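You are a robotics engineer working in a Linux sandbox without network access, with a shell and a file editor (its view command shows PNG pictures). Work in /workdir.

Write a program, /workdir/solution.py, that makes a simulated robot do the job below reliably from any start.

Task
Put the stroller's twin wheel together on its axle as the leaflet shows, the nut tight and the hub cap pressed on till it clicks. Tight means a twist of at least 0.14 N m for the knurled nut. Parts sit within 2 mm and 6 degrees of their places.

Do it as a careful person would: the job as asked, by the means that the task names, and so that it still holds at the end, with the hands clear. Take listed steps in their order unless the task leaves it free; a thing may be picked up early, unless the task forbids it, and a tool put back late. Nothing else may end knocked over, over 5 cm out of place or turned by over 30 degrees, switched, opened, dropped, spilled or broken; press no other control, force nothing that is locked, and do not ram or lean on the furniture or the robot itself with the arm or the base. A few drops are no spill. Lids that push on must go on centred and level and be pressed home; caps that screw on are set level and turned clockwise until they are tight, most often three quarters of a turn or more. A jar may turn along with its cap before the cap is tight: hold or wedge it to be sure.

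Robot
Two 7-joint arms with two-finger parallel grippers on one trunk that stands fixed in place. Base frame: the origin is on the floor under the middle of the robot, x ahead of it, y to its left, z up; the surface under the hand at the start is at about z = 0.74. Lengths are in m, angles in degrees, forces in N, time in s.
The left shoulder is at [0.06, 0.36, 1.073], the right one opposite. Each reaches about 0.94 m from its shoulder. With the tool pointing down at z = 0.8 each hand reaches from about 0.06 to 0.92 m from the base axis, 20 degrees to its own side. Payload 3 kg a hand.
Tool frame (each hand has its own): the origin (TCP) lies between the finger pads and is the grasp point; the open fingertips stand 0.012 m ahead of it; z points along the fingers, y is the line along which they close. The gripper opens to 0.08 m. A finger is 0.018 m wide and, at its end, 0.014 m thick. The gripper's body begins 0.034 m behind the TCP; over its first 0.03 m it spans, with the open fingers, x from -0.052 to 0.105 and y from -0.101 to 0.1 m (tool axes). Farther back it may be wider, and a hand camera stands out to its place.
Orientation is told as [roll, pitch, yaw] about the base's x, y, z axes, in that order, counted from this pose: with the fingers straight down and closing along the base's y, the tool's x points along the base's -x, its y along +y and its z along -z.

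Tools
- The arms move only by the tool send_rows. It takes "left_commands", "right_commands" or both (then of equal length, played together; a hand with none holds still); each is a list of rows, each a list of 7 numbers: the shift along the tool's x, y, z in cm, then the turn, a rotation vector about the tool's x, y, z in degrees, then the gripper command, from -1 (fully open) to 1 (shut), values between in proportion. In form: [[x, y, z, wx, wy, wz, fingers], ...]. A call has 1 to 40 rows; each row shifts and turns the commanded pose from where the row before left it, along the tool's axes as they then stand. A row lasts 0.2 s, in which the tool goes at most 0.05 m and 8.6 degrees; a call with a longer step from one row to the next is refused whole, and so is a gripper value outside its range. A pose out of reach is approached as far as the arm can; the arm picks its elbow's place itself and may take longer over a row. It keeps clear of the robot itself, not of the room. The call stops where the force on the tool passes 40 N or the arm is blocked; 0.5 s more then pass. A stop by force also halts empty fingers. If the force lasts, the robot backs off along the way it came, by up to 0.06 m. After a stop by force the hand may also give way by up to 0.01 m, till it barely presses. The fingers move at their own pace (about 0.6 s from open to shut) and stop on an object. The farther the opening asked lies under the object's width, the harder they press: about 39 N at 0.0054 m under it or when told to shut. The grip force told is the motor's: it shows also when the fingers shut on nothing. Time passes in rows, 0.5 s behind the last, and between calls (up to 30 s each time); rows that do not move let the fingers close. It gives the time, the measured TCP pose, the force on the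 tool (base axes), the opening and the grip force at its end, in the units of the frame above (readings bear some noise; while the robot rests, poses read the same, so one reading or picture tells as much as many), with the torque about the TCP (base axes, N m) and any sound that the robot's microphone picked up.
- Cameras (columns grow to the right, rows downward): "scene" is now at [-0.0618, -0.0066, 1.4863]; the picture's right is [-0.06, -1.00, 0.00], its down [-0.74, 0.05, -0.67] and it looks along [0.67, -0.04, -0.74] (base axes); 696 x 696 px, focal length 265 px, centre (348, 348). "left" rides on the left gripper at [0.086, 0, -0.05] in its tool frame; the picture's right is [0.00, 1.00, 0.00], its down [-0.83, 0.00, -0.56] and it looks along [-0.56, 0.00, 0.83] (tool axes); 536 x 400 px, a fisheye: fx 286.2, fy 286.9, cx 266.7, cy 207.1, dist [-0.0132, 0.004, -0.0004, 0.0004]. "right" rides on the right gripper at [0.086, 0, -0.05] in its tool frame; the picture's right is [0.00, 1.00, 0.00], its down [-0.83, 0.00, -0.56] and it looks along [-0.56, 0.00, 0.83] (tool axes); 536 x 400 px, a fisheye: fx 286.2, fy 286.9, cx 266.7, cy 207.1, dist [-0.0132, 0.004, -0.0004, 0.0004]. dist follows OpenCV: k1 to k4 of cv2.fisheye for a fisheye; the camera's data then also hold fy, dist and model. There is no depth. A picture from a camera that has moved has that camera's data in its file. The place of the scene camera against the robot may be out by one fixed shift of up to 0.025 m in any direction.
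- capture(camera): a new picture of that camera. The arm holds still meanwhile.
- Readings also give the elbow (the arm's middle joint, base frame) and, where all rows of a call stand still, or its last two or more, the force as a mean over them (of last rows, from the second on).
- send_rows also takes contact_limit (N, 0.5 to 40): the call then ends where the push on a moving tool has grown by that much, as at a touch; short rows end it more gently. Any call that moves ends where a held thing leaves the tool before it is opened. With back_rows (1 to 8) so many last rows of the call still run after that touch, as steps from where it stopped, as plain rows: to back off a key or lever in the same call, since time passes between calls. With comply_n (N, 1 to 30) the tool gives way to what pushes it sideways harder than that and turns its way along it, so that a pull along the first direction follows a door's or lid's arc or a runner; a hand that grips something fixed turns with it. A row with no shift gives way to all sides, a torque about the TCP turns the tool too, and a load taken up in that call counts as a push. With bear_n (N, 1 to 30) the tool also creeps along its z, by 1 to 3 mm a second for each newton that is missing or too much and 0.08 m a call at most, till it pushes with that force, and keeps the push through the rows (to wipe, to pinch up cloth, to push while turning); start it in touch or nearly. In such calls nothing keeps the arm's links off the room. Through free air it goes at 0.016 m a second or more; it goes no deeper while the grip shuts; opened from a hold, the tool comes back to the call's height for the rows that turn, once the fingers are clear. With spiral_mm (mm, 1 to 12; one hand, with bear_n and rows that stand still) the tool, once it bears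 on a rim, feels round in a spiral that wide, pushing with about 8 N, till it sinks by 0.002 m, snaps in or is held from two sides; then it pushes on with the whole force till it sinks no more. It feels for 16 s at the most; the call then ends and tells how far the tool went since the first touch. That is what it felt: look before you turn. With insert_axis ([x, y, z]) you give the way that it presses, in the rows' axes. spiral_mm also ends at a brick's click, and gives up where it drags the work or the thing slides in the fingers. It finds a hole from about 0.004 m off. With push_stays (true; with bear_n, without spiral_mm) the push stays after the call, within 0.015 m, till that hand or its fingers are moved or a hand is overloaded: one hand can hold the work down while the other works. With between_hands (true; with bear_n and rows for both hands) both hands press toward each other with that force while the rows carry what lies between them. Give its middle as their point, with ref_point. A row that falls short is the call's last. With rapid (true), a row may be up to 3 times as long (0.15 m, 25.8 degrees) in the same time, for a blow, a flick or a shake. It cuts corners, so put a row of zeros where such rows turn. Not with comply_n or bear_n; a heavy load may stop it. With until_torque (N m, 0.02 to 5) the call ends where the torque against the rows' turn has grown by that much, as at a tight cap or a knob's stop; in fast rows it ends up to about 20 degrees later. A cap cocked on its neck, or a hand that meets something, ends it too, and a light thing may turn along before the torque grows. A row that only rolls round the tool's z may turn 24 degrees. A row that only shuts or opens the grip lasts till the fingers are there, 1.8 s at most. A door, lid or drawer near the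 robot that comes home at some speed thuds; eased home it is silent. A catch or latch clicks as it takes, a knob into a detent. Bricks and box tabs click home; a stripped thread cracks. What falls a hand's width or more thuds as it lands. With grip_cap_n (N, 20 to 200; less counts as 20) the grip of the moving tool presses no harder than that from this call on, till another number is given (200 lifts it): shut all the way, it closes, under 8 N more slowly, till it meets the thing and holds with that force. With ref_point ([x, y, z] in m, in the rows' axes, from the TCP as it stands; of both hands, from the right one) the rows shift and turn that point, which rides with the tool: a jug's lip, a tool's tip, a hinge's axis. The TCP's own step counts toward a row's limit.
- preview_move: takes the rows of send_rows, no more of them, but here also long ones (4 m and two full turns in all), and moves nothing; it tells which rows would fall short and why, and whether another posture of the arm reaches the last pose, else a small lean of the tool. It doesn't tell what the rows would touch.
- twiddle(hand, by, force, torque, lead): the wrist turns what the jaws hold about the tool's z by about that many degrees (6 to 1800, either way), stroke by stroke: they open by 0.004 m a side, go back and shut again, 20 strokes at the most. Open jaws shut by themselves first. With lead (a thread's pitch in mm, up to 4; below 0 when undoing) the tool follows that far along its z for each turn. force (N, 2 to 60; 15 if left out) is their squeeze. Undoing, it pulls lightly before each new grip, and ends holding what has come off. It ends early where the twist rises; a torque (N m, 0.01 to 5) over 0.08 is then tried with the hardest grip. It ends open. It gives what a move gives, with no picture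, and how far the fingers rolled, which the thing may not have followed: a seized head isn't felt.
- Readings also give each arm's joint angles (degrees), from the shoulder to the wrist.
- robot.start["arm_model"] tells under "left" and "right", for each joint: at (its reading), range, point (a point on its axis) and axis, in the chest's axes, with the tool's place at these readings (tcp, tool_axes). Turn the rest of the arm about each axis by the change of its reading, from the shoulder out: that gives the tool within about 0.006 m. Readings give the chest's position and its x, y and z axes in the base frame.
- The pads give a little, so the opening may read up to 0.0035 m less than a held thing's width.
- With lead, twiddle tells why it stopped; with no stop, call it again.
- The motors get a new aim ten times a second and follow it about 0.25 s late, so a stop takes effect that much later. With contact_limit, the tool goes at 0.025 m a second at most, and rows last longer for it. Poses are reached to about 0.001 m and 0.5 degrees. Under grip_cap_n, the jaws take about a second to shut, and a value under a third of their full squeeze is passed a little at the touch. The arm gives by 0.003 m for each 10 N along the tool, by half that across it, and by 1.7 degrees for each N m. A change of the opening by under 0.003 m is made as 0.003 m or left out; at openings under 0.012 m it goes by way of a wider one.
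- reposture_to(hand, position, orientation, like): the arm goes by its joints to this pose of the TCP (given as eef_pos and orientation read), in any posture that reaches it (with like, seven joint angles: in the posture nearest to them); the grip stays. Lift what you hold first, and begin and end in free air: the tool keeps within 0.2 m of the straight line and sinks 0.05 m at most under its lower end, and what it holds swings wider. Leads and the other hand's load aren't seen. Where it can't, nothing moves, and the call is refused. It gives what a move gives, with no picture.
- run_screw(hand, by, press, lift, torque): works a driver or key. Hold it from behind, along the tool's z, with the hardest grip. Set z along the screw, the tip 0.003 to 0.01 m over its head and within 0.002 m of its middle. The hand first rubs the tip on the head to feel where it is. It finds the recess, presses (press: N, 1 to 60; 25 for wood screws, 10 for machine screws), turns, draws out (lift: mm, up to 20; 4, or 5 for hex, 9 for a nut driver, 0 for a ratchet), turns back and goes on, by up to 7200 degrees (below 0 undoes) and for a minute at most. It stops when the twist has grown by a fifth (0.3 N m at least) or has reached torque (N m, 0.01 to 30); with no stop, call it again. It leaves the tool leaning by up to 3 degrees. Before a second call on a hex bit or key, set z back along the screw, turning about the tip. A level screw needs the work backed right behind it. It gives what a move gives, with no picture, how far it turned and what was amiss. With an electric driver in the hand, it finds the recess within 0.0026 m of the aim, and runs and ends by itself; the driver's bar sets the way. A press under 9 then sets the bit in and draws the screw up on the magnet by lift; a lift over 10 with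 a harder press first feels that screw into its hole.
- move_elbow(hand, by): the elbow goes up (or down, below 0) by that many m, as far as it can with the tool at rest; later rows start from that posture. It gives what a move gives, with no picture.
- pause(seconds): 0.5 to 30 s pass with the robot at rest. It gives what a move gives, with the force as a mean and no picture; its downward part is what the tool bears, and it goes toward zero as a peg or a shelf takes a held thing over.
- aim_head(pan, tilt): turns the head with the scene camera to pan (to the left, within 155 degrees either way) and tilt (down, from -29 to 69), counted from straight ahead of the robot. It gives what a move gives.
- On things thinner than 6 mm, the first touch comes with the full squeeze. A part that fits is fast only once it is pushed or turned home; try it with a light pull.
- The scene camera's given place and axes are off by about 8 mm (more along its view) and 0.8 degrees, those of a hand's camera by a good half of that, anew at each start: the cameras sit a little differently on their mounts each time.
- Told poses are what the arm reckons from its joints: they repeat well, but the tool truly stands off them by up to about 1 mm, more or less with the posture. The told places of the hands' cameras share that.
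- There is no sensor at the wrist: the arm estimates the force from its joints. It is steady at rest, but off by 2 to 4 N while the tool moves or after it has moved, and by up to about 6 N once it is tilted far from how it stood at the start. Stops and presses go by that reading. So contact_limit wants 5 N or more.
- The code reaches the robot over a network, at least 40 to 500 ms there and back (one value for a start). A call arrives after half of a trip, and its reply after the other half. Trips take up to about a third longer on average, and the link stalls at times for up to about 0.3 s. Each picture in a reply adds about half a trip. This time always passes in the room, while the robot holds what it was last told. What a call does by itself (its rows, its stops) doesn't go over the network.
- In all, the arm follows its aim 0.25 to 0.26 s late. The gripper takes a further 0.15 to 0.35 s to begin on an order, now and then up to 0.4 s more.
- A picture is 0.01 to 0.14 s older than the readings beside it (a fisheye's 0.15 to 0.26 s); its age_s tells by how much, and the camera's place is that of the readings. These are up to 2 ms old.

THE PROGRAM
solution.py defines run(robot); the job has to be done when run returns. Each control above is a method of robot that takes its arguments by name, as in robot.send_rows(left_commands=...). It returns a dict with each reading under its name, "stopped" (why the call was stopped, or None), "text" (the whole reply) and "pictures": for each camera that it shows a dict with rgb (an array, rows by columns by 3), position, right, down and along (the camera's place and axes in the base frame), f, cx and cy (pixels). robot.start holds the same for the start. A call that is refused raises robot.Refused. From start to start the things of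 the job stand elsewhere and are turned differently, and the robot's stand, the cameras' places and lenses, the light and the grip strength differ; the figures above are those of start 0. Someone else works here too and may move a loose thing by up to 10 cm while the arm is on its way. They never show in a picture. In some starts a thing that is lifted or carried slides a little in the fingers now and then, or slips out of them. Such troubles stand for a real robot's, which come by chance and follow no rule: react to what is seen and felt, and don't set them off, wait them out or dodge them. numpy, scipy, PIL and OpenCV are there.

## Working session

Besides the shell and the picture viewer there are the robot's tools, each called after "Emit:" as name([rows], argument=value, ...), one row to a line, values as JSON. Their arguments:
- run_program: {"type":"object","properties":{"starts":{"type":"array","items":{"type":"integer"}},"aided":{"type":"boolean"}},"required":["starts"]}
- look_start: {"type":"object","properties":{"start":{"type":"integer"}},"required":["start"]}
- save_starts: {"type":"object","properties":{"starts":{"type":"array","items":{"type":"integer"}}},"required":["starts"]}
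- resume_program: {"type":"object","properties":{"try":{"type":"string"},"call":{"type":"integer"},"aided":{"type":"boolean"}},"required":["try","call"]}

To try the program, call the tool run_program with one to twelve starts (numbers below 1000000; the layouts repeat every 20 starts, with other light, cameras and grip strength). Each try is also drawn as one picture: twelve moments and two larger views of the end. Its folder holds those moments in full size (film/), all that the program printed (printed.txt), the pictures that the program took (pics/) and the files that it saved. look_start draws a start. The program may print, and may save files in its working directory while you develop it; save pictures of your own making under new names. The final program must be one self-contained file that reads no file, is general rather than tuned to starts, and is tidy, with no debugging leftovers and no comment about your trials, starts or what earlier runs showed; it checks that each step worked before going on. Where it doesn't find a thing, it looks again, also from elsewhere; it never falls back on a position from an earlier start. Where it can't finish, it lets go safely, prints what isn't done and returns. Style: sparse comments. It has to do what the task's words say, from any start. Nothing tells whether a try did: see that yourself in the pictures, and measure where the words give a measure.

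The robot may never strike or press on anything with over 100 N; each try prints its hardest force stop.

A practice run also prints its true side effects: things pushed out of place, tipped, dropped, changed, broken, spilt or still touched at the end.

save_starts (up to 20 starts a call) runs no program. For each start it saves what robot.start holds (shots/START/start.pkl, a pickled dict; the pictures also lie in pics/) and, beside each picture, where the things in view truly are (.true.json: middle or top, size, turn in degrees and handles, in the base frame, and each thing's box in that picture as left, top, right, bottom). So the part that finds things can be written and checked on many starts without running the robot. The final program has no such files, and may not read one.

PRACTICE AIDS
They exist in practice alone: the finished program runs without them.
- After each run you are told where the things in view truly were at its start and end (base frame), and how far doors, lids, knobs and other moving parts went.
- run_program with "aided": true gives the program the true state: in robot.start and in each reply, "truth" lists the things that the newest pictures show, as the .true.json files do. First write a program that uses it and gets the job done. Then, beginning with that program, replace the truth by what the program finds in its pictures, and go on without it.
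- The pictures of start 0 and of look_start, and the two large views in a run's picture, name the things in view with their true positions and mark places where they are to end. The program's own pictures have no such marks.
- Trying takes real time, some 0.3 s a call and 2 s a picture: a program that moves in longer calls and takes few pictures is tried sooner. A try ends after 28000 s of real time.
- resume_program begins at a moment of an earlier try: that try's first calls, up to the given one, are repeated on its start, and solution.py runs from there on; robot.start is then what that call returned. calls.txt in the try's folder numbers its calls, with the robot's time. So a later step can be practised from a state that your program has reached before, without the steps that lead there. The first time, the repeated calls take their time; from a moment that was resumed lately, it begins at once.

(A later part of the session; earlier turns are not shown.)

```bash
cd /workdir; cat src/30_bench.py src/40_arm.py
```

```text
# ---------------------------------------------------------------- the workbench

LOOSE = (WHEEL, BRACKET, RING, WASHER, BEARING, CAP, SPACER, NUT)
SHOULDER = {hand: np.array([0.06, 0.36 * side, 1.073]) for hand, side in SIDE.items()}
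BOTH_REACH = 0.77
LEAFLET_SLOPE = np.tan(np.radians(70))


class Bench:
    """What is known of the table: its surfaces, what stands at the back and where the parts are."""

    def __init__(self, views):
        self.grid = Grid(WORK_LOW, WORK_HIGH + [0.1, 0], 2 * MM)
        self.things, self.stands, self.stack, self.axle = [], [], [], None
        board, wood, neutral = (np.zeros(self.grid.shape, np.float32) for _ in range(3))
        for view in views:
            classes, seen = self.grid.top_view(view, BOARD)
            board = np.maximum(board, classes["board"] * seen)
            classes, seen = self.grid.top_view(view, TABLE)
            wood = np.maximum(wood, classes["wood"] * seen)
            neutral = np.maximum(neutral, classes["grey"] * seen)
        self.on_board = self.rectangle(board > 0.5)
        self.bare = np.where(self.on_board, board > 0.5, wood > 0.5)
        self.fixed = np.maximum(np.where(self.on_board, BOARD, TABLE), self.backdrop(neutral))

    @staticmethod
    def rectangle(blue):
        blue = cv2.morphologyEx(blue.astype(np.uint8), cv2.MORPH_OPEN, np.ones((5, 5), np.uint8))
        _, labels, stats, _ = cv2.connectedComponentsWithStats(blue)
        inside = np.zeros(blue.shape, np.uint8)
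        if len(stats) > 1:
            large = 1 + np.flatnonzero(stats[1:, cv2.CC_STAT_AREA] > 0.2 * stats[1:, cv2.CC_STAT_AREA].max())
            corners = cv2.boxPoints(cv2.minAreaRect(cv2.findNonZero(np.isin(labels, large).astype(np.uint8))))
            cv2.fillConvexPoly(inside, np.rint(corners).astype(np.int32), 1)
        return inside > 0

    def backdrop(self, neutral):
        """Heights of the leaflet and of whatever else stands behind the board."""
        cell = self.grid.cell
        rows, columns = (np.arange(n) for n in self.grid.shape)
        back = np.median([c.max() for c in map(np.flatnonzero, self.on_board.T) if len(c)] or [rows[-30]])
        self.back = self.grid.low[0] + back * cell
        ahead = cv2.blur((~self.bare).astype(np.float32), (1, 20), anchor=(0, 0))
        blocked = (ahead > 0.85) & ~self.bare & (rows[:, None] > back + 2)
        foot = np.where(blocked.any(0), blocked.argmax(0), rows[-1]).astype(float)
        sheet = cv2.blur(neutral, (5, 25), anchor=(2, 0))[foot.astype(int), columns] > 0.6
        sheet &= (foot < back + 0.12 / cell) & self.on_board.any(0)
        if sheet.sum() > 40:
            lines = [foot[c] + s * (columns - c) for s in np.arange(-0.2, 0.2, 0.01) for c in columns[sheet][::8]]
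            line = max(lines, key=lambda f: (np.abs(f - foot)[sheet] < 1.5).sum() - (foot - f > 3)[sheet].sum())
            first, last = columns[sheet][[0, -1]]
            sheet[max(first - 4, 0):last + 5] = True
            foot[sheet] = line[sheet]
        rise = (rows[:, None] - foot + 2) * cell * LEAFLET_SLOPE
        return TABLE + rise.clip(0, np.where(sheet, 0.28, 0.10))

    def heights(self, margin, without=None, extra=()):
        """A height map of everything, grown sideways by the margin."""
        grown = int(round(margin / self.grid.cell))
        heights = cv2.dilate(self.fixed.astype(np.float32), np.ones((2 * grown + 1,) * 2, np.uint8))
        discs = [d for t in self.things if t is not without for d in t.discs()]
        discs += [(s, 7 * MM) for s in self.stands] + list(extra)
        discs += [(self.axle.pose.p + height * UP, kind.sweep) for kind, height in self.stack]
        for top, radius in discs:
            n = int((radius + margin) / self.grid.cell) + 2
            i, j = self.grid.index(top)
            i, j = np.ogrid[max(i - n, 0):min(i + n, heights.shape[0]), max(j - n, 0):min(j + n, heights.shape[1])]
            x, y = self.grid.low - top[:2]
            inside = np.hypot(x + i * self.grid.cell, y + j * self.grid.cell) < radius + margin
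            heights[i, j] = np.where(inside, np.maximum(heights[i, j], top[2]), heights[i, j])
        return heights

    def unexplained(self, sightings, without=None):
        """Leaves out sightings off the table, and those that are really something else that is known."""
        heights = self.heights(5 * MM, without)
        heights[heights <= STAND + 1 * MM] = 0
        nearby = cv2.blur(self.bare.astype(np.float32), (101, 101))
        kept = []
        for s in sightings:
            line = np.array([s.view.along_sight(s.pose.p, z) for z in np.arange(BOARD + 5 * MM, 0.88, 3 * MM)])
            if (heights[self.grid.index(line)] < line[:, 2]).all() and nearby[self.grid.index(s.pose.p)] > 0.25:
                kept.append(s)
        return kept

    def candidates(self, kind, views, around=None, without=None):
        """Sightings of a kind, one for each place, ranked by how well the steeper views agree."""
        found = self.unexplained([s for v in views for s in sightings(kind, v, around)], without)
        for s in found:
            s.score *= 1 - 0.3 * ramp(angle(s.view.camera.p - s.pose.p, UP), 20, 60)
        places = []
        for s in sorted(found, key=lambda s: -s.score):
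            if all(apart(s.pose.p, other.pose.p) > max(1.5 * kind.radius, 0.02) for other in places):
                places.append(s)
        return places

    def take_stock(self, views, wanted):
        """Adds the wanted numbers of parts to the things that are known."""
        for kind in LOOSE:
            if wanted.get(kind):
                for sighting in self.candidates(kind, views)[:wanted[kind]]:
                    sighting.pose = resting(kind, UP, self.level_for(kind, sighting.pose.p), sighting)
                    self.things.append(sighting)

    def level_for(self, kind, place):
        return kind.rests_on if self.on_board[self.grid.index(place)] else TABLE

    def of_kind(self, kind):
        return [t for t in self.things if t.kind is kind]

    def lift_needed(self, heights, points):
        """How far each set of points has to rise to clear a height map."""
        return (heights[self.grid.index(points)] - points[..., 2]).max(-1)

    def free_spots(self, thing):
        """Bare, level places for a thing that both hands reach, the most convenient first."""
        cell = self.grid.cell
        radius = thing.kind.sweep
        others = self.heights(0, thing) > np.where(self.on_board, BOARD, TABLE) + 2 * MM
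        own = np.zeros(self.grid.shape, bool)
        places = self.grid.points(0)
        for top, size in thing.discs():
            own |= apart(places, top) < size + 20 * MM
        bare = cv2.medianBlur((self.bare | own).astype(np.uint8), 3) > 0
        room, level = (cv2.distanceTransform(m.astype(np.uint8), cv2.DIST_L2, 5) * cell
                       for m in (~others, self.on_board & bare))
        level = np.maximum(level, cell * cv2.distanceTransform((~self.on_board & bare).astype(np.uint8), cv2.DIST_L2, 5))
        places[..., 2] = np.where(self.on_board, BOARD, TABLE)
        far = np.maximum(apart(places, SHOULDER["left"]), apart(places, SHOULDER["right"]))
        near = np.minimum(apart(places, SHOULDER["left"]), apart(places, SHOULDER["right"]))
        cost = apart(places, thing.pose.p) + 0.06 * ~self.on_board + 4 * (radius + 30 * MM - level).clip(0)
        allowed = (room > radius + 15 * MM) & (level > min(radius + 8 * MM, 65 * MM)) & (places[..., 0] > 0.38)
        if thing is self.axle:
            cost += 5 * (0.16 - room).clip(0)
            allowed &= far < BOTH_REACH - 0.02
        else:
            cost += 5 * (radius + 0.05 - room).clip(0)
            allowed &= (near < 0.72) & (apart(places, self.axle.pose.p) > 0.19)
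            allowed &= places[..., 0] < self.back - 0.11
        spots = []
        while allowed.any() and len(spots) < 6:
            best = np.unravel_index(np.where(allowed, cost, np.inf).argmin(), cost.shape)
            spots.append(places[best])
            allowed &= apart(places, places[best]) > 0.05
        return spots
# ---------------------------------------------------------------- the arms

OPEN = 0.08
TRAVEL = 0.92
WRIST_REACH = 0.708
TWIST = 150
TOUCH = 7


class Setback(Exception):
    """A step did not work out; it may be tried again."""


def tool_pose(p, yaw=0.0, pitch=0.0, roll=0.0):
    return Pose(np.array(p, float), Rotation.from_euler("xyz", [roll, pitch, yaw], degrees=True).as_matrix() @ TOOL_DOWN)


def box_points(x, y, z):
    return np.stack(np.meshgrid(x, y, z), -1).reshape(-1, 3) * MM


def finger_points(inner, opening):
    """The space that the fingers take between two openings."""
    near, far = inner / 2 / MM, opening / 2 / MM
    tips = box_points([-9, -4.5, 0, 4.5, 9], np.linspace(near, far + 14, 8), [12])
    shanks = np.r_[box_points([-9, 0, 9], [far + 18], [-2]), box_points([-10, 0, 10], [far + 22, far + 30], [-16])]
    return np.r_[tips, shanks, tips * [1, -1, 1], shanks * [1, -1, 1]]


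def body_points():
    palm = box_points(np.linspace(-56, 105, 12), np.linspace(-101, 101, 15), [-34])
    flanks = np.r_[box_points([-56, 112], np.linspace(-101, 101, 15), [-64, -95]),
                   box_points(np.linspace(-56, 105, 12), [-101, 101], [-64, -95])]
    phi = np.radians(np.arange(0, 360, 10))
    wrist = [np.c_[r * np.cos(phi), r * np.sin(phi), np.full(36, z)] * MM
             for r, z in ((60, -120), (60, -140), (110, -160), (130, -180), (140, -210), (140, -250))]
    return np.concatenate([palm, flanks, *wrist])


BODY = body_points()


class Arm:
    def __init__(self, robot, hand, readings):
        self.robot, self.hand, self.readings = robot, hand, readings
        self.shoulder = SHOULDER[hand]
        self.aim = self.pose
        self.opening = OPEN
        self.mount_fix, self.cast = np.zeros(6), None
        self.home = tool_pose([0.38, self.shoulder[1], 0.98])

    def read(self, name):
        return self.readings[f"{self.hand}_{name}"]

    @property
    def pose(self):
        roll, pitch, yaw = self.read("orientation")
        return tool_pose(self.read("eef_pos"), yaw, pitch, roll)

    @property
    def width(self):
        return self.read("grip_width")

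    def middle_yaw(self, p):
        """The yaw at which the wrist is in the middle of its range."""
        return np.degrees(np.arctan2(p[1] - self.shoulder[1], p[0] - self.shoulder[0])) - 45 * SIDE[self.hand]

    def angles(self, pose):
        roll, pitch, yaw = Rotation.from_matrix(pose.R @ TOOL_DOWN).as_euler("xyz", degrees=True)
        middle = self.middle_yaw(pose.p - 0.2 * pose.axis)
        return np.array([middle + (yaw - middle + 180) % 360 - 180, pitch, roll])

    def stretch(self, pose):
        """The distance from the shoulder to the wrist that a pose calls for."""
        to_wrist = pose.p - 0.207 * pose.axis - self.shoulder
        along = to_wrist @ pose.axis
        return np.hypot(along, np.sqrt(to_wrist @ to_wrist - along ** 2) - 0.088)

    def twist(self, pose):
        return self.angles(pose)[0] - self.middle_yaw(pose.p - 0.2 * pose.axis)

    def reaches(self, pose):
        return self.stretch(pose) <= WRIST_REACH and abs(self.twist(pose)) <= TWIST + 1

    def path(self, start, goal, step=0.04, turn_step=8.0):
        a, b = self.angles(start), self.angles(goal)
        n = max(1, int(np.ceil(max(np.linalg.norm(goal.p - start.p) / step, np.linalg.norm(b - a) * 1.05 / turn_step))))
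        return [tool_pose(start.p + (goal.p - start.p) * k / n, *(a + (b - a) * k / n)) for k in range(1, n + 1)]

    def send(self, steps, **options):
        """Plays steps (shift and turn in the tool's axes). Returns why it stopped early, if it did."""
        fingers = float(np.clip(1 - 2 * self.opening / OPEN, -1, 1))
        rows = [[*map(float, 100 * s[:3]), *map(float, np.degrees(s[3:])), fingers] for s in np.array(steps)]
        for first in range(0, len(rows), 40):
            reply = self.robot.send_rows(**{f"{self.hand}_commands": rows[first:first + 40]}, **options)
            self.readings.update(reply, heard=reply.get("heard"))
            if reply["stopped"]:
                self.aim = self.pose
                return reply["stopped"]
        return None

    def move(self, goal, step=0.04, rest=0, **options):
        poses = [self.aim, *self.path(self.aim, goal, step)]
        steps = [(a.inverse() @ b).step_from(Pose(np.zeros(3))) for a, b in zip(poses, poses[1:])]
        self.aim = goal
        return self.send(steps + [np.zeros(6)] * rest, **options)

    def rest(self, rows=1, **options):
        return self.send(np.zeros((rows, 6)), **options)

    def settle(self, tolerance=0.3 * MM):
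        """In free air, trims the commands until the tool stands at its aim."""
        for _ in range(7):
            error = (self.pose.inverse() @ self.aim).step_from(Pose(np.zeros(3)))
            off, askew = np.linalg.norm(error[:3]), np.degrees(np.linalg.norm(error[3:]))
            if off > 0.012 or askew > 5:
                self.aim = self.pose
                raise Setback(f"the {self.hand} hand fell short of its aim")
            if off < tolerance and askew < 0.5:
                return
            self.send([0.7 * error * np.repeat([1, askew > 0.3], 3), np.zeros(6)])

    def rise(self, z, step=0.02):
        if z > self.aim.p[2]:
            self.move(self.aim.shifted((z - self.aim.p[2]) * UP), step)

    def lower(self, goal, step=4 * MM, force=TOUCH):
        """Goes to the goal, feeling its way. Tells whether it met something."""
        return bool(self.move(goal, step, contact_limit=force))

    def bear(self, steps, force, **options):
        stopped = self.send(steps, bear_n=force, **options)
        self.aim = self.pose
        return stopped

    def jaws(self, opening):
        self.opening = min(opening, OPEN)
        self.rest(2)

    def holds(self, kind):
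        return self.opening == 0 and abs(self.width - kind.width) < 4 * MM

    def look(self):
        self.rest(2)
        picture = self.robot.capture(camera=self.hand)["pictures"][self.hand]
        return View(picture, self.pose, self.width, self.mount_fix, self.cast)
```

```bash
cd /workdir; cat src/50_plan.py src/60_job.py; cat dev/build.py
```

```text
# ---------------------------------------------------------------- planning grips

@dataclass
class Grip:
    tool: Pose
    opening: float
    firm: bool
    cost: float


def upright(R, axis):
    """The turn of the tool, from R, that stands a held part's axis (in tool axes) upright."""
    return turn(swing(R @ axis, UP)) @ R


def plan_grips(bench, arm, thing):
    """The ways in which an arm can take a thing from above without touching anything else, the best first."""
    kind, axis = thing.kind, thing.pose.axis
    lying = thing.pose.tilt > 60
    top = thing.pose.place(ROD_LENGTH * UP) if kind is AXLE else thing.pose.p
    contact = thing.middle if lying else top - kind.depth / 2 * axis
    own = thing.discs()[1:] if kind is BRACKET else []
    tight, roomy = (bench.heights(m * MM, thing, own) for m in (1.5, 5))
    around = bench.heights(8 * MM, thing if kind is AXLE else None)
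    openings = (OPEN,) if kind is RING else (kind.width + 18 * MM, kind.width + 10 * MM)
    hinge = np.degrees(np.arctan2(axis[1], axis[0]))
    grips = []
    for yaw in np.arange(0, 360, 10) + (hinge if thing.pose.tilt > 1 else np.degrees(np.arctan2(*thing.pose.R[1::-1, 0]))):
        flat = tool_pose(contact, yaw)
        skew = abs(flat.R[:, 1] @ axis)
        if skew > 0.1:
            continue
        square = 0.0 if lying else np.degrees(np.arctan2(-flat.R[:, 0] @ axis, axis[2]))
        for lean in (0, 4, -4, 8, -8, 12, -12, 16, -16, 22, -22, 30, -30, 42, -42):
            R = tool_pose(contact, yaw, square + lean).R
            tool = Pose(contact - (FINGERTIP - kind.depth / 2) * R[:, 2], R)
            if not arm.reaches(tool):
                continue
            for opening in openings:
                fingers = tool.place(finger_points(kind.width + 4 * MM, min(opening, kind.width + 18 * MM)))
                lift = max(0, bench.lift_needed(tight, fingers) + 0.8 * MM,
                           bench.lift_needed(around, tool.place(BODY)) + 3 * MM)
                if lift > kind.depth / 2 + (2 * MM if kind is BRACKET else 1 * MM):
                    continue
                if lying:
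                    firm = abs(lean) > 40
                elif kind in (NUT, CAP, BRACKET):
                    firm = abs(lean) <= (4 if kind is BRACKET else 0) and lift < 2.5 * MM and skew < 0.04
                else:
                    firm = abs(lean) <= 16
                cramped = bench.lift_needed(roomy, fingers) > lift
                cost = (10 * (not firm) + 0.1 * abs(lean) + 0.5 * lift / MM + 20 * skew + 1.5 * cramped
                        + 0.5 * (opening != openings[0]) + (arm.twist(tool) / 120) ** 2
                        + 40 * max(0, arm.stretch(tool) - 0.69))
                grips.append(Grip(tool.shifted(lift * UP), min(opening, kind.width + 18 * MM), firm, cost))
    return sorted(grips, key=lambda g: g.cost)


def plan_set_down(bench, arm, thing, hold, spots):
    """The tool's pose for standing a held thing on one of the spots, as upright as the hand allows."""
    kind = thing.kind
    tight, around = bench.heights(4 * MM, thing), bench.heights(10 * MM, thing)
    fingers = finger_points(kind.width, kind.width + 18 * MM)
    pitch_now = arm.angles(arm.aim)[1]
    pitch_upright = np.degrees(np.arctan2(hold.axis[0], -hold.axis[2]))
    shares = (0,) if thing.pose.tilt > 60 else (1, 0.75, 0.5, 0.25, 0)
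    options = []
    for rank, spot in enumerate(spots):
        for yaw in arm.angles(arm.aim)[0] + np.arange(-180, 180, 15):
            for share in shares:
                tool = tool_pose([0, 0, 0], yaw, pitch_now + share * (pitch_upright - pitch_now))
                held = Thing(kind, tool @ hold)
                tool = tool.shifted(spot - np.r_[held.middle[:2], held.foot])
                if (arm.reaches(tool) and bench.lift_needed(tight, tool.place(fingers)) < 1 * MM
                        and bench.lift_needed(around, tool.place(BODY)) < -3 * MM):
                    cost = rank + 4 * (1 - share) + abs(arm.angles(tool)[0] - arm.angles(arm.aim)[0]) / 120
                    options.append((cost, tool))
                    break
    if not options:
        raise Setback(f"there is no room to set the {kind.name} down")
    return min(options, key=lambda o: o[0])[1]


def over(place, yaw, hold):
    """The tool's pose that holds a part upright with the middle of its top at a place."""
    R = upright(tool_pose(place, yaw).R, hold.axis)
    return Pose(place - R @ hold.p, R)


def plan_threading(bench, arm, kind, hold, place):
    """The yaw for bringing a part down the axle: within reach, clear of things, with a plain backdrop."""
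    around = bench.heights(10 * MM, bench.axle)
    options = []
    for yaw in arm.middle_yaw(place) + np.arange(-TWIST + 10, TWIST - 9, 5):
        tool = over(place, yaw, hold)
        if arm.reaches(tool) and bench.lift_needed(around, tool.place(BODY)) < 0:
            cost = (arm.twist(tool) / 120) ** 2 + 2 * max(0, -tool.R[0, 0]) + 20 * max(0, arm.stretch(tool) - 0.66)
            if kind is BRACKET:
                cost -= 3 * (tool @ hold).R[1, 0]
            options.append((-yaw if kind is NUT else cost, yaw))
    if not options:
        raise Setback(f"the {arm.hand} hand cannot bring the {kind.name} over the axle")
    return min(options)[1]
# ---------------------------------------------------------------- the job

# The leaflet's order, with the height of each part's top over the hub of the axle wheel.
STEPS = [(RING, 8 * MM), (WASHER, 11 * MM), (BEARING, 18 * MM), (SPACER, 40 * MM), (BRACKET, 45 * MM),
         (BEARING, 47 * MM), (WASHER, 50 * MM), (WHEEL, 75 * MM), (WASHER, 78 * MM), (NUT, 92 * MM), (CAP, 98 * MM)]
PITCH = 1.25 * MM
TIGHT = 0.28
SURE = 0.42


def note(*words):
    pass


class Job:
    def __init__(self, robot):
        readings = dict(robot.start)
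        self.arms = [Arm(robot, hand, readings) for hand in ("right", "left")]
        self.bench = None
        self.axle_seen_by = None

    @property
    def axle(self):
        return self.bench.axle

    @property
    def tip(self):
        return self.axle.pose.place(ROD_LENGTH * UP)

    # ---- getting about

    def park(self, arm):
        if apart(arm.aim.p, arm.home.p) > 0.01:
            arm.rise(TRAVEL)
            arm.move(arm.home)

    def travel(self, arm, goal, held=None):
        """Goes to the goal, or to a safe height over it, with the other arm out of the way."""
        self.park(self.arms[self.arms[0] is arm])
        hangs = 0.105 if held and held.kind is AXLE else 0.0
        safe = [max(TRAVEL, 0.80 + hangs, 0.885 - (BODY @ pose.R.T)[:, 2].min()) for pose in (arm.aim, goal)]
        arm.rise(max(safe))
        above = goal.shifted(max(0, max(safe) - goal.p[2]) * UP)
        route = [above]
        if self.bench:
            heights = self.bench.heights(10 * MM)
            if any(self.bench.lift_needed(heights, pose.place(BODY)) > 0 for pose in arm.path(arm.aim, above, 0.02)):
                back = self.bench.back - 0.12
                route = [pose.shifted([min(0, back - pose.p[0]), 0, 0]) for pose in (arm.aim, above)] + route
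        for pose in route:
            stopped = arm.move(pose, 0.03 if held else 0.04)
            if stopped:
                raise Setback(f"the {arm.hand} hand was stopped on its way: {stopped}")

    def view_from(self, arm, place, yaw):
        """A view from a place, or from as near to it as the hand can get."""
        pose = tool_pose(place, yaw)
        heights = self.bench.heights(15 * MM) if self.bench else None
        while arm.stretch(pose) > WRIST_REACH - 0.01 or (
                self.bench and self.bench.lift_needed(heights, pose.place(BODY)) > 0):
            pose = pose.shifted(0.005 * unit((arm.shoulder - pose.p) * [1, 1, 0]))
        self.travel(arm, pose)
        return arm.look()

    def nearest_arm(self, place):
        return min(self.arms, key=lambda arm: apart(place, arm.shoulder))

    def views_of(self, arm, place, turned=0):
        """Two views of a place from above, from a little apart."""
        arm.opening = OPEN
        yaw = arm.middle_yaw(place) + (45 - turned) * SIDE[arm.hand]
        R = tool_pose(place, yaw).R
        offsets = ([-45 * MM, 40 * MM, 0], [-25 * MM, -40 * MM, 0])
        return [self.view_from(arm, np.r_[place[:2], TRAVEL] + R @ offset, yaw) for offset in offsets]

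    # ---- getting to know the bench

    def survey(self, spots, height, yaw=0):
        views = []
        for arm in self.arms:
            arm.opening = OPEN
            own = [self.view_from(arm, [x, y * SIDE[arm.hand], height], yaw * SIDE[arm.hand]) for x, y in spots]
            arm.cast = colour_cast(own) if arm.cast is None else arm.cast
            for view in own:
                view.cast = arm.cast
                views.append((arm, view))
        return views

    def find_axle(self, views):
        """Maps the bench and tells the wheel with the axle from the loose one."""
        self.bench = bench = Bench(views)
        wheels = bench.candidates(WHEEL, views)[:3]
        for wheel in wheels:
            wheel.pose = resting(WHEEL, UP, bench.level_for(WHEEL, wheel.pose.p), wheel)
        rods = [rod_share(wheel, views) for wheel in wheels]
        note("rods", np.round(rods, 2))
        if not rods or max(rods) < 0.45:
            return False
        bench.axle = Thing(AXLE, wheels[int(np.argmax(rods))].pose)
        bench.things.append(bench.axle)
        return True

    def calibrate(self, arm):
        """Learns how the camera sits on the hand from views all round the axle wheel."""
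        centre, side, views = self.axle.pose.p, SIDE[arm.hand], []
        for twist, height, aside in ((100, 0.92, 0), (45, 0.96, 0.09), (45, 0.96, -0.09), (10, 0.92, 0),
                                     (-35, 0.99, 0), (-80, 0.92, 0)):
            yaw = arm.middle_yaw(centre) + twist * side
            place = np.r_[centre[:2], height] + aside * yaw_turn(yaw)[:, 1]
            views.append(self.view_from(arm, place, yaw))
        fix, pose, share = calibrate(views, self.axle.pose, arm.mount_fix, self.axle.foot)
        level = BOARD if pose.tilt < 1.5 and self.bench.level_for(WHEEL, pose.p) == BOARD else TABLE
        fix, pose, share = calibrate(views, pose, fix, level)
        note("calibrate", arm.hand, np.round(fix[:3] / MM, 1), np.round(np.degrees(fix[3:]), 2), "share %.2f" % share, Thing(AXLE, pose))
        if share < 0.7:
            raise Setback(f"the {arm.hand} camera's views of the axle wheel do not agree")
        arm.mount_fix, self.axle_seen_by = fix, arm
        self.axle.pose = pose if pose.tilt > 1.5 else Pose(pose.p)

    def prepare(self):
        for arm in self.arms:
            arm.move(tool_pose([min(arm.aim.p[0], 0.46), arm.aim.p[1], 0.98]))
        views = []
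        for spots, height in (([(0.44, 0.26), (0.68, 0.28), (0.66, 0.06)], 0.98), ([(0.55, 0.35), (0.52, 0.1)], 0.96),
                              ([(0.75, 0.3), (0.72, 0.1), (0.4, 0.1)], 0.94)):
            views += self.survey(spots, height)
            if not self.find_axle([v for _, v in views]):
                continue
            try:
                for arm in self.arms[::-1]:
                    self.calibrate(arm)
                break
            except Setback as trouble:
                note(trouble)
        else:
            raise Setback("the wheel with the axle was not found")
        for arm, view in views:
            view.remount(arm.mount_fix)
        axle, views = self.axle, [v for _, v in views]
        self.bench = bench = Bench(views)
        bench.axle, bench.things = axle, [axle]
        bench.take_stock(views, {kind: kind.count for kind in LOOSE})
        bench.stands = [np.r_[t.pose.p[:2], STAND] for t in bench.things if t.kind.rests_on == STAND]
        note("stock", *bench.things)

    def search(self, kind, near=None):
        """Looks for the missing parts of a kind, first near a place and then all over the table."""
        bench = self.bench
        missing = kind.count - len(bench.of_kind(kind)) - sum(k is kind for k, _ in bench.stack)
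        rounds = [lambda h=h, y=y: [v for _, v in self.survey(
            [(0.42, 0.05), (0.42, 0.3), (0.6, 0.36), (0.78, 0.32), (0.76, 0.08), (0.6, 0.1)], h, y)]
            for h, y in ((0.97, 0), (0.94, -60))]
        if near is not None:
            rounds.insert(0, lambda: self.views_of(self.nearest_arm(near), near, 60))
        for views in rounds:
            for sighting in bench.candidates(kind, views())[:missing + 2]:
                thing = self.inspect(sighting) if sighting.score > 0.3 else None
                if thing:
                    bench.things.append(thing)
                    return thing
        raise Setback(f"the {kind.name} is not to be found")

    def inspect(self, thing, arm=None):
        """Measures a thing from close by, following it if it was moved. Returns it as it is now, or None."""
        place = thing.pose.p
        for turned in (0, 0, 60):
            views = self.views_of(arm or self.nearest_arm(place), place, turned)
            found = [locate(s, [s.view] + [v for v in views if v is not s.view])
                     for s in self.bench.candidates(thing.kind, views, place, thing)[:3]]
            note("inspect", *found)
            found = [t for t in found if t.score > SURE]
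            if not found:
                continue
            best = max(found, key=lambda t: t.score - apart(t.pose.p, place))
            if best.kind is BRACKET:
                best.pose = pedal_turn(best.pose, best.view)
            if apart(best.pose.p, place) < 0.03:
                thing.pose, thing.score = best.pose, best.score
                return thing
            place = best.pose.p
        return None

    def track_axle(self, arm, views):
        """Measures where the axle stands from the rim of the upper wheel on it."""
        height = next((h for kind, h in self.bench.stack if kind is WHEEL), 0)
        spread = leeway(3, 3, 1, 1, 1, 1) if height else leeway(3, 3, 0.2, 0.02, 0.02, 1)
        guess = Pose(self.axle.pose.p + height * UP)
        start = best_guesses([RIM], views[0], [guess], lattice((8, 8, 0), 1), 1)[0]
        pose, share = max((fit([RIM], views, s, spread) for s in (guess, start)), key=lambda r: r[1])
        note("axle", arm.hand, "moved", np.round((pose.p - guess.p) / MM, 2), "tilt %.1f share %.2f" % (pose.tilt, share))
        if share < 0.15:
            return False
        self.axle.pose, self.axle_seen_by = Pose(np.r_[pose.p[:2], self.axle.pose.p[2]]), arm
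        return True

    def sight_axle(self, arm):
        """With an empty hand, measures the axle wheel, following it if it was moved."""
        views = self.views_of(arm, self.axle.pose.p)
        if self.track_axle(arm, views):
            return views
        raise Setback("the axle wheel is not where it was")

    # ---- taking and laying down

    def take(self, arm, thing, grip):
        """Grips a thing and lifts it. Returns its pose in the tool's frame."""
        kind = thing.kind
< truncated lines 311-315 >
...p.tool.shifted(clear))
        if arm.lower(grip.tool.shifted(clear), 5 * MM, 10):
            raise Setback(f"something is in the way over the {kind.name}")
        flat = thing.pose.tilt < 1
        spread = leeway(3, 3, 0.05, 0.05, 0.05, 0.05) if flat else leeway(1.5, 1.5, 1, 3, 3, 3)
        pose, share = fit(kind.edges, [arm.look()], thing.pose, spread, reaches=(5, 3, 2, 1.5, 1.2))
        shift = pose.p - thing.pose.p
        note("pregrasp", np.round(shift / MM, 2), "share %.2f" % share)
        if share < 0.3 or np.linalg.norm(shift) > 4 * MM:
            raise Setback(f"the {kind.name} is not where it was")
        thing.pose = pose
        arm.opening = grip.opening
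        arm.move(grip.tool.shifted(clear + shift), rest=2)
        arm.settle(0.4 * MM)
        goal = grip.tool.shifted(shift * [1, 1, 0])
        if arm.lower(goal, 1.5 * MM):
            short = arm.pose.p[2] - goal.p[2]
            note("short", short)
            if short > 2 * MM:
                raise Setback(f"the fingers met something at the {kind.name}")
            arm.rise(arm.aim.p[2] + 0.5 * MM)
        arm.rest()
        hold = arm.pose.inverse() @ pose
        arm.jaws(0)
        if not arm.holds(kind):
            width = arm.width
            arm.jaws(grip.opening)
            raise Setback(f"the fingers closed to {width / MM:.0f} mm on the {kind.name}")
        square = turn(swing(hold.axis, unit(hold.axis * [1, 0, 1])))
        hold = Pose(hold.p * [1, 0, 1], square @ hold.R)
        arm.rise(arm.aim.p[2] + 0.02, 5 * MM)
        self.check_hold(arm, kind)
        note("took", arm.width, Held(arm, kind, hold))
        return hold

    def check_hold(self, arm, kind):
        if not arm.holds(kind):
            raise Setback(f"the {kind.name} slipped out of the fingers")

    def lay_down(self, arm, thing, hold):
        """Stands a held thing on a free spot."""
        kind = thing.kind
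        goal = plan_set_down(self.bench, arm, thing, hold, self.bench.free_spots(thing))
        self.travel(arm, goal, thing)
        self.check_hold(arm, kind)
        if not arm.lower(goal.shifted(10 * MM * UP), 5 * MM):
            arm.lower(goal.shifted(-3 * MM * UP), 0.8 * MM, 6)
        note("laid", (arm.pose.p - goal.p) / MM)
        thing.pose = Pose((goal @ hold).p, (goal @ hold).R if thing.pose.tilt > 60 else turn(swing((goal @ hold).axis, UP)) @ (goal @ hold).R)
        self.let_go(arm, kind)

    def let_go(self, arm, kind):
        arm.jaws(kind.width + 9 * MM)
        arm.rest(2)
        arm.rise(min(arm.aim.p[2] + 0.03, TRAVEL), 6 * MM)
        arm.rise(TRAVEL)

    def grasp(self, thing):
        """Finds a thing and takes it with the hand that suits best."""
        arm = self.nearest_arm(thing.pose.p)
        if not self.inspect(thing, arm):
            self.bench.things.remove(thing)
            thing = self.search(thing.kind, thing.pose.p)
            return self.grasp(thing)
        plans = [(grips[0], a) for a in self.arms for grips in [plan_grips(self.bench, a, thing)] if grips]
        if not plans:
            raise Setback(f"there is no room to grip the {thing.kind.name}")
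        grip, taker = min(plans, key=lambda p: p[0].cost + 2 * (p[1] is not arm))
        note("grip", taker.hand, np.round(taker.angles(grip.tool)), "open %.3f firm %d cost %.1f" % (grip.opening, grip.firm, grip.cost), thing)
        return taker, thing, grip, self.take(taker, thing, grip)

    def move_aside(self, thing):
        arm, thing, _, hold = self.grasp(thing)
        self.lay_down(arm, thing, hold)

    def stand_axle(self):
        """Makes the axle wheel lie level where both hands reach it."""
        axle, bench = self.axle, self.bench
        edge = cv2.distanceTransform(bench.on_board.astype(np.uint8), cv2.DIST_L2, 5) * bench.grid.cell
        for _ in range(4):
            inset = edge[bench.grid.index(axle.pose.p)]
            if (axle.pose.tilt < 1 and not 0 < inset < 35 * MM
                    and max(apart(axle.pose.p, arm.shoulder) for arm in self.arms) < BOTH_REACH):
                return
            self.attempt(self.move_aside, axle)
            if not self.inspect(axle):
                break
            self.axle_seen_by = None
        raise Setback("the axle wheel could not be laid level")

    def attempt(self, step, *args):
        try:
            step(*args)
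            return True
        except Setback as trouble:
            note("SETBACK", trouble)
            self.recover()
            return False

    def recover(self):
        for arm in self.arms:
            arm.aim = arm.pose
            if arm.opening == 0:
                arm.jaws(arm.width + 14 * MM)
            arm.rise(TRAVEL, 0.01)

    def clear_round_axle(self):
        """Moves away what the hand could no longer get at once the upper wheel is on."""
        for kind in (NUT, CAP):
            for thing in self.bench.of_kind(kind):
                if apart(thing.pose.p, self.axle.pose.p) < 0.165:
                    self.attempt(self.move_aside, thing)

    def fetch(self, kind):
        """Takes a part of a kind in a grip that is fit for the axle."""
        for _ in range(4):
            known = self.bench.of_kind(kind) or [self.search(kind)]
            thing = min(known, key=lambda t: apart(t.pose.p, self.axle.pose.p))
            if self.axle_seen_by is not self.nearest_arm(thing.pose.p):
                self.sight_axle(self.nearest_arm(thing.pose.p))
            arm, thing, grip, hold = self.grasp(thing)
            if grip.firm:
                return arm, thing, hold
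            self.lay_down(arm, thing, hold)
        raise Setback(f"the {kind.name} could not be gripped squarely")

    # ---- on the axle

    def line_up(self, arm, thing, hold, gap):
        """Brings a held part upright over the axle, its foot a gap above the tip. Returns its hold."""
        kind = thing.kind
        yaw = plan_threading(self.bench, arm, kind, hold, self.tip + kind.height * UP)

        def above(height):
            return over(self.tip + (kind.height + height) * UP, yaw, hold)

        beside = above(0.03)
        self.travel(arm, beside.shifted(-55 * MM * unit(beside.R[:, 0] * [1, 1, 0])), thing)
        self.check_hold(arm, kind)
        views = [arm.look()]
        arm.move(above(0.03), 0.02)
        arm.move(above(gap + 14 * MM), 0.01)
        self.check_hold(arm, kind)
        views.append(arm.look())
        if not self.track_axle(arm, views):
            raise Setback("the axle wheel is not where it was")
        before = hold
        hold, share = fit_in_hand(kind, hold, views)
        note("in hand", np.round(hold.step_from(before) * [1e3, 1e3, 1e3, 57.3, 57.3, 57.3], 2), "share %.2f" % share, Held(arm, kind, hold))
        arm.move(above(gap + 3 * MM), 5 * MM, rest=1)
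        arm.settle()
        return hold

    def foot_of(self, arm, kind, hold):
        return (arm.pose @ hold).p[2] - kind.height

    def sink_to(self, arm, kind, hold, foot, step, force=6):
        return arm.lower(arm.aim.shifted((foot + kind.height - (arm.aim @ hold).p[2]) * UP), step, force)

    def feel_round(self, arm, width):
        arm.bear(np.zeros((2, 6)), 7, spiral_mm=width, insert_axis=[float(v) for v in -UP @ arm.aim.R])

    def thread(self, arm, thing, hold, seat):
        """Brings a part down over the axle as far as the hand can go, and lets it slide home."""
        kind = thing.kind
        for _ in range(3):
            hold = self.line_up(arm, thing, hold, 0)
            tip = self.tip[2]
            met = self.sink_to(arm, kind, hold, tip - 7 * MM, 0.8 * MM)
            note("enter", met, "%.1f" % ((self.foot_of(arm, kind, hold) - tip) / MM), arm.read("wrist_force"))
            if met and self.foot_of(arm, kind, hold) > tip - 4 * MM:
                self.feel_round(arm, 3)
                note("SPIRAL", "%.1f" % ((self.foot_of(arm, kind, hold) - tip) / MM), arm.readings["stopped"])
            self.check_hold(arm, kind)
            if self.foot_of(arm, kind, hold) < tip - 4 * MM:
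                break
            arm.rise(arm.aim.p[2] + 0.015, 3 * MM)
        else:
            self.lay_down(arm, thing, hold)
            raise Setback(f"the {kind.name} did not go on the axle")
        below = self.axle.pose.p[2] + max([0] + [h for _, h in self.bench.stack])
        tool = arm.aim
        palm = (30 * MM - 6 * MM * np.hypot(*tool.axis[:2]) + tool.local(self.tip)[2]) / abs(tool.axis[2])
        fingers = tool.place(finger_points(kind.width, kind.width))[:, 2].min() - below - 1.5 * MM
        foot = (tool @ hold).p[2] - kind.height
        foot = max(foot - min(palm, fingers if kind is not BRACKET else palm), self.axle.pose.p[2] + seat - kind.height + 1 * MM)
        if foot < (tool @ hold).p[2] - kind.height - 0.5 * MM:
            met = self.sink_to(arm, kind, hold, foot, 1.5 * MM)
            note("sink", met, "%.1f" % ((self.foot_of(arm, kind, hold) - foot) / MM), arm.read("wrist_force"))
            if met and kind is BRACKET and self.foot_of(arm, kind, hold) > foot + 3 * MM:
                self.feel_round(arm, 2)
                note("SPIRAL", "%.1f" % ((self.foot_of(arm, kind, hold) - foot) / MM), arm.readings["stopped"])
        self.let_go(arm, kind)

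    def on_axle(self, arm, kind, seat):
        """Looks for a part on the axle. Returns it, or None."""
        yaw = arm.angles(arm.aim)[0]
        arm.opening = OPEN
        views = []
        for turned in (0, -70 * np.sign(arm.twist(arm.aim))):
            views.append(self.view_from(arm, np.r_[self.tip[:2], TRAVEL], yaw + turned))
        if kind is not WHEEL:
            self.track_axle(arm, views)
        home = Pose(self.axle.pose.p + seat * UP)
        rises = np.arange(0, ROD_LENGTH + kind.height - seat, 1 * MM)
        guesses = [Pose(home.p, turn(np.radians(t) * yaw_turn(a)[:, 0])) for t, a in [(0, 0)] + [(14, a) for a in range(0, 360, 60)]]
        starts = [home] + best_guesses(kind.edges, views[0], guesses, rises[:, None] * UP, 3)
        found = []
        for start in starts:
            pose, share = fit(kind.edges, views, start, leeway(1, 1, 3, 5, 5, 1))
            thing = Thing(kind, pose, share + 0.05 * (start is home))
            note("  on axle? dz %.1f dxy %.1f tilt %.1f share %.2f colour %.2f" % ((pose.p[2] - home.p[2]) / MM, apart(pose.p, home.p) / MM, pose.tilt, share, face_colour(thing, views)), thing) if start is home or share > 0.35 and pose.p[2] - home.p[2] > 2 * MM else None
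            found.append(thing)
        best = max(found, key=lambda t: t.score)
        return best if best.score > 0.3 else None

    def wind(self, arm, hold):
        """Turns the held nut as far as the wrist goes, bearing on it. Tells whether it came to a stop."""
        stops = 0
        while stops < 2 and (span := arm.twist(arm.pose) + TWIST - 20) > 8:
            z = arm.pose.p[2]
            steps = np.outer([0] * 4 + [-8] * int(min(span // 8, 36)), np.r_[0, 0, 0, np.radians(hold.axis)])
            stopped = arm.bear(steps, 12, until_torque=0.28, ref_point=hold.p.tolist())
            turned = span - (arm.twist(arm.pose) + TWIST - 20)
            stops = (stops + 1 if turned < 25 else 1) if stopped else 0
            note("  wind %.0f sank %.2f" % (turned, (z - arm.pose.p[2]) / MM), arm.read("moment"), arm.read("wrist_force"), arm.width, bool(stopped))
        return stops == 2

    def tighten(self, arm, hold):
        """Turns the nut a little against its stop, pressing the wheel down. Returns the twist that stays."""
        arm.bear(np.zeros((8, 6)), 20, push_stays=True)
        slack = arm.read("moment")[2]
        steps = np.outer([0] * 2 + [-1] * 4 + [0] * 4, np.r_[0, 0, 0, np.radians(hold.axis)])
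        for _ in range(3):
            arm.bear(steps, 20, push_stays=True, ref_point=hold.p.tolist())
            note("  tighten", slack, arm.read("moment"), arm.read("wrist_force"), arm.width, arm.pose.p[2], arm.angles(arm.pose))
        return arm.read("moment")[2] - slack

    def screw_on(self, arm, thing, hold, seat):
        """Starts the nut on the thread, runs it down and tightens it, bearing on it to hold the wheel."""
        hold = self.line_up(arm, thing, hold, 0)
        self.sink_to(arm, NUT, hold, self.tip[2] - 4 * MM, 0.6 * MM)
        note("nut on", "%.1f" % ((self.foot_of(arm, NUT, hold) - self.tip[2]) / MM))
        for stroke in range(14):
            done = self.wind(arm, hold)
            if done:
                self.tighten(arm, hold)
            top = (arm.pose @ hold).p
            arm.jaws(NUT.width + 12 * MM)
            if done:
                break
            place = np.r_[top[:2], top[2] + 3 * MM]
            arm.move(tool_pose(place, arm.middle_yaw(place) + TWIST - 10), rest=1)
            arm.settle(0.4 * MM)
            hold = arm.pose.inverse() @ Pose(np.r_[arm.pose.p[:2], top[2]])
            arm.jaws(0)
        note("nut top %.1f" % ((top[2] - self.axle.pose.p[2]) / MM), arm.read("moment"))
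        self.let_go(arm, NUT)

    def press_on(self, arm, thing, hold, seat):
        """Sets the cap over the nut and presses it till it clicks."""
        hold = self.line_up(arm, thing, hold, 6 * MM)
        foot = self.axle.pose.p[2] + seat - CAP.height
        clicked = False
        for force in (6, 10, 12, 12):
            self.sink_to(arm, CAP, hold, foot - 10 * MM, 0.8 * MM, force)
            clicked = clicked or bool(arm.readings["heard"])
            note("cap", force, "%.1f" % ((self.foot_of(arm, CAP, hold) - foot) / MM), arm.read("wrist_force"), arm.readings["heard"])
            if clicked:
                break
        self.let_go(arm, CAP)

    def mount(self, kind, seat):
        arm, thing, hold = self.fetch(kind)
        {NUT: self.screw_on, CAP: self.press_on}.get(kind, self.thread)(arm, thing, hold, seat)
        self.bench.things.remove(thing)
        found = self.on_axle(arm, kind, seat)
        if not found:
            raise Setback(f"the {kind.name} is not on the axle")
        self.bench.stack.append((kind, seat))

    def work(self):
        self.prepare()
        self.stand_axle()
        self.clear_round_axle()
        for kind, seat in STEPS:
            note("==", kind.name)
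            if not any(self.attempt(self.mount, kind, seat) for _ in range(3)):
                raise Setback(f"the {kind.name} could not be put on")


def run(robot):
    job = Job(robot)
    try:
        job.work()
        print("The twin wheel is assembled.")
    except Setback as trouble:
        job.recover()
        print(f"Not finished: {trouble}.")
    for arm in job.arms:
        job.park(arm)
import glob,sys,re
src='\n\n'.join(open(f).read() for f in sorted(glob.glob('/workdir/src/[0-9]*.py')))
if len(sys.argv)>1 and sys.argv[1]=='final':
    src=re.sub(r'def note\(\*words\):\n    pass\n\n\n','',src)
    src=re.sub(r'(?m)^ *note\(.*\n','',src)
else:
    src+=open('/workdir/dev/debug_tail.py').read()
compile(src,'solution.py','exec')
open('/workdir/solution.py','w').write(src)
print(len(src.splitlines()),'lines')
```

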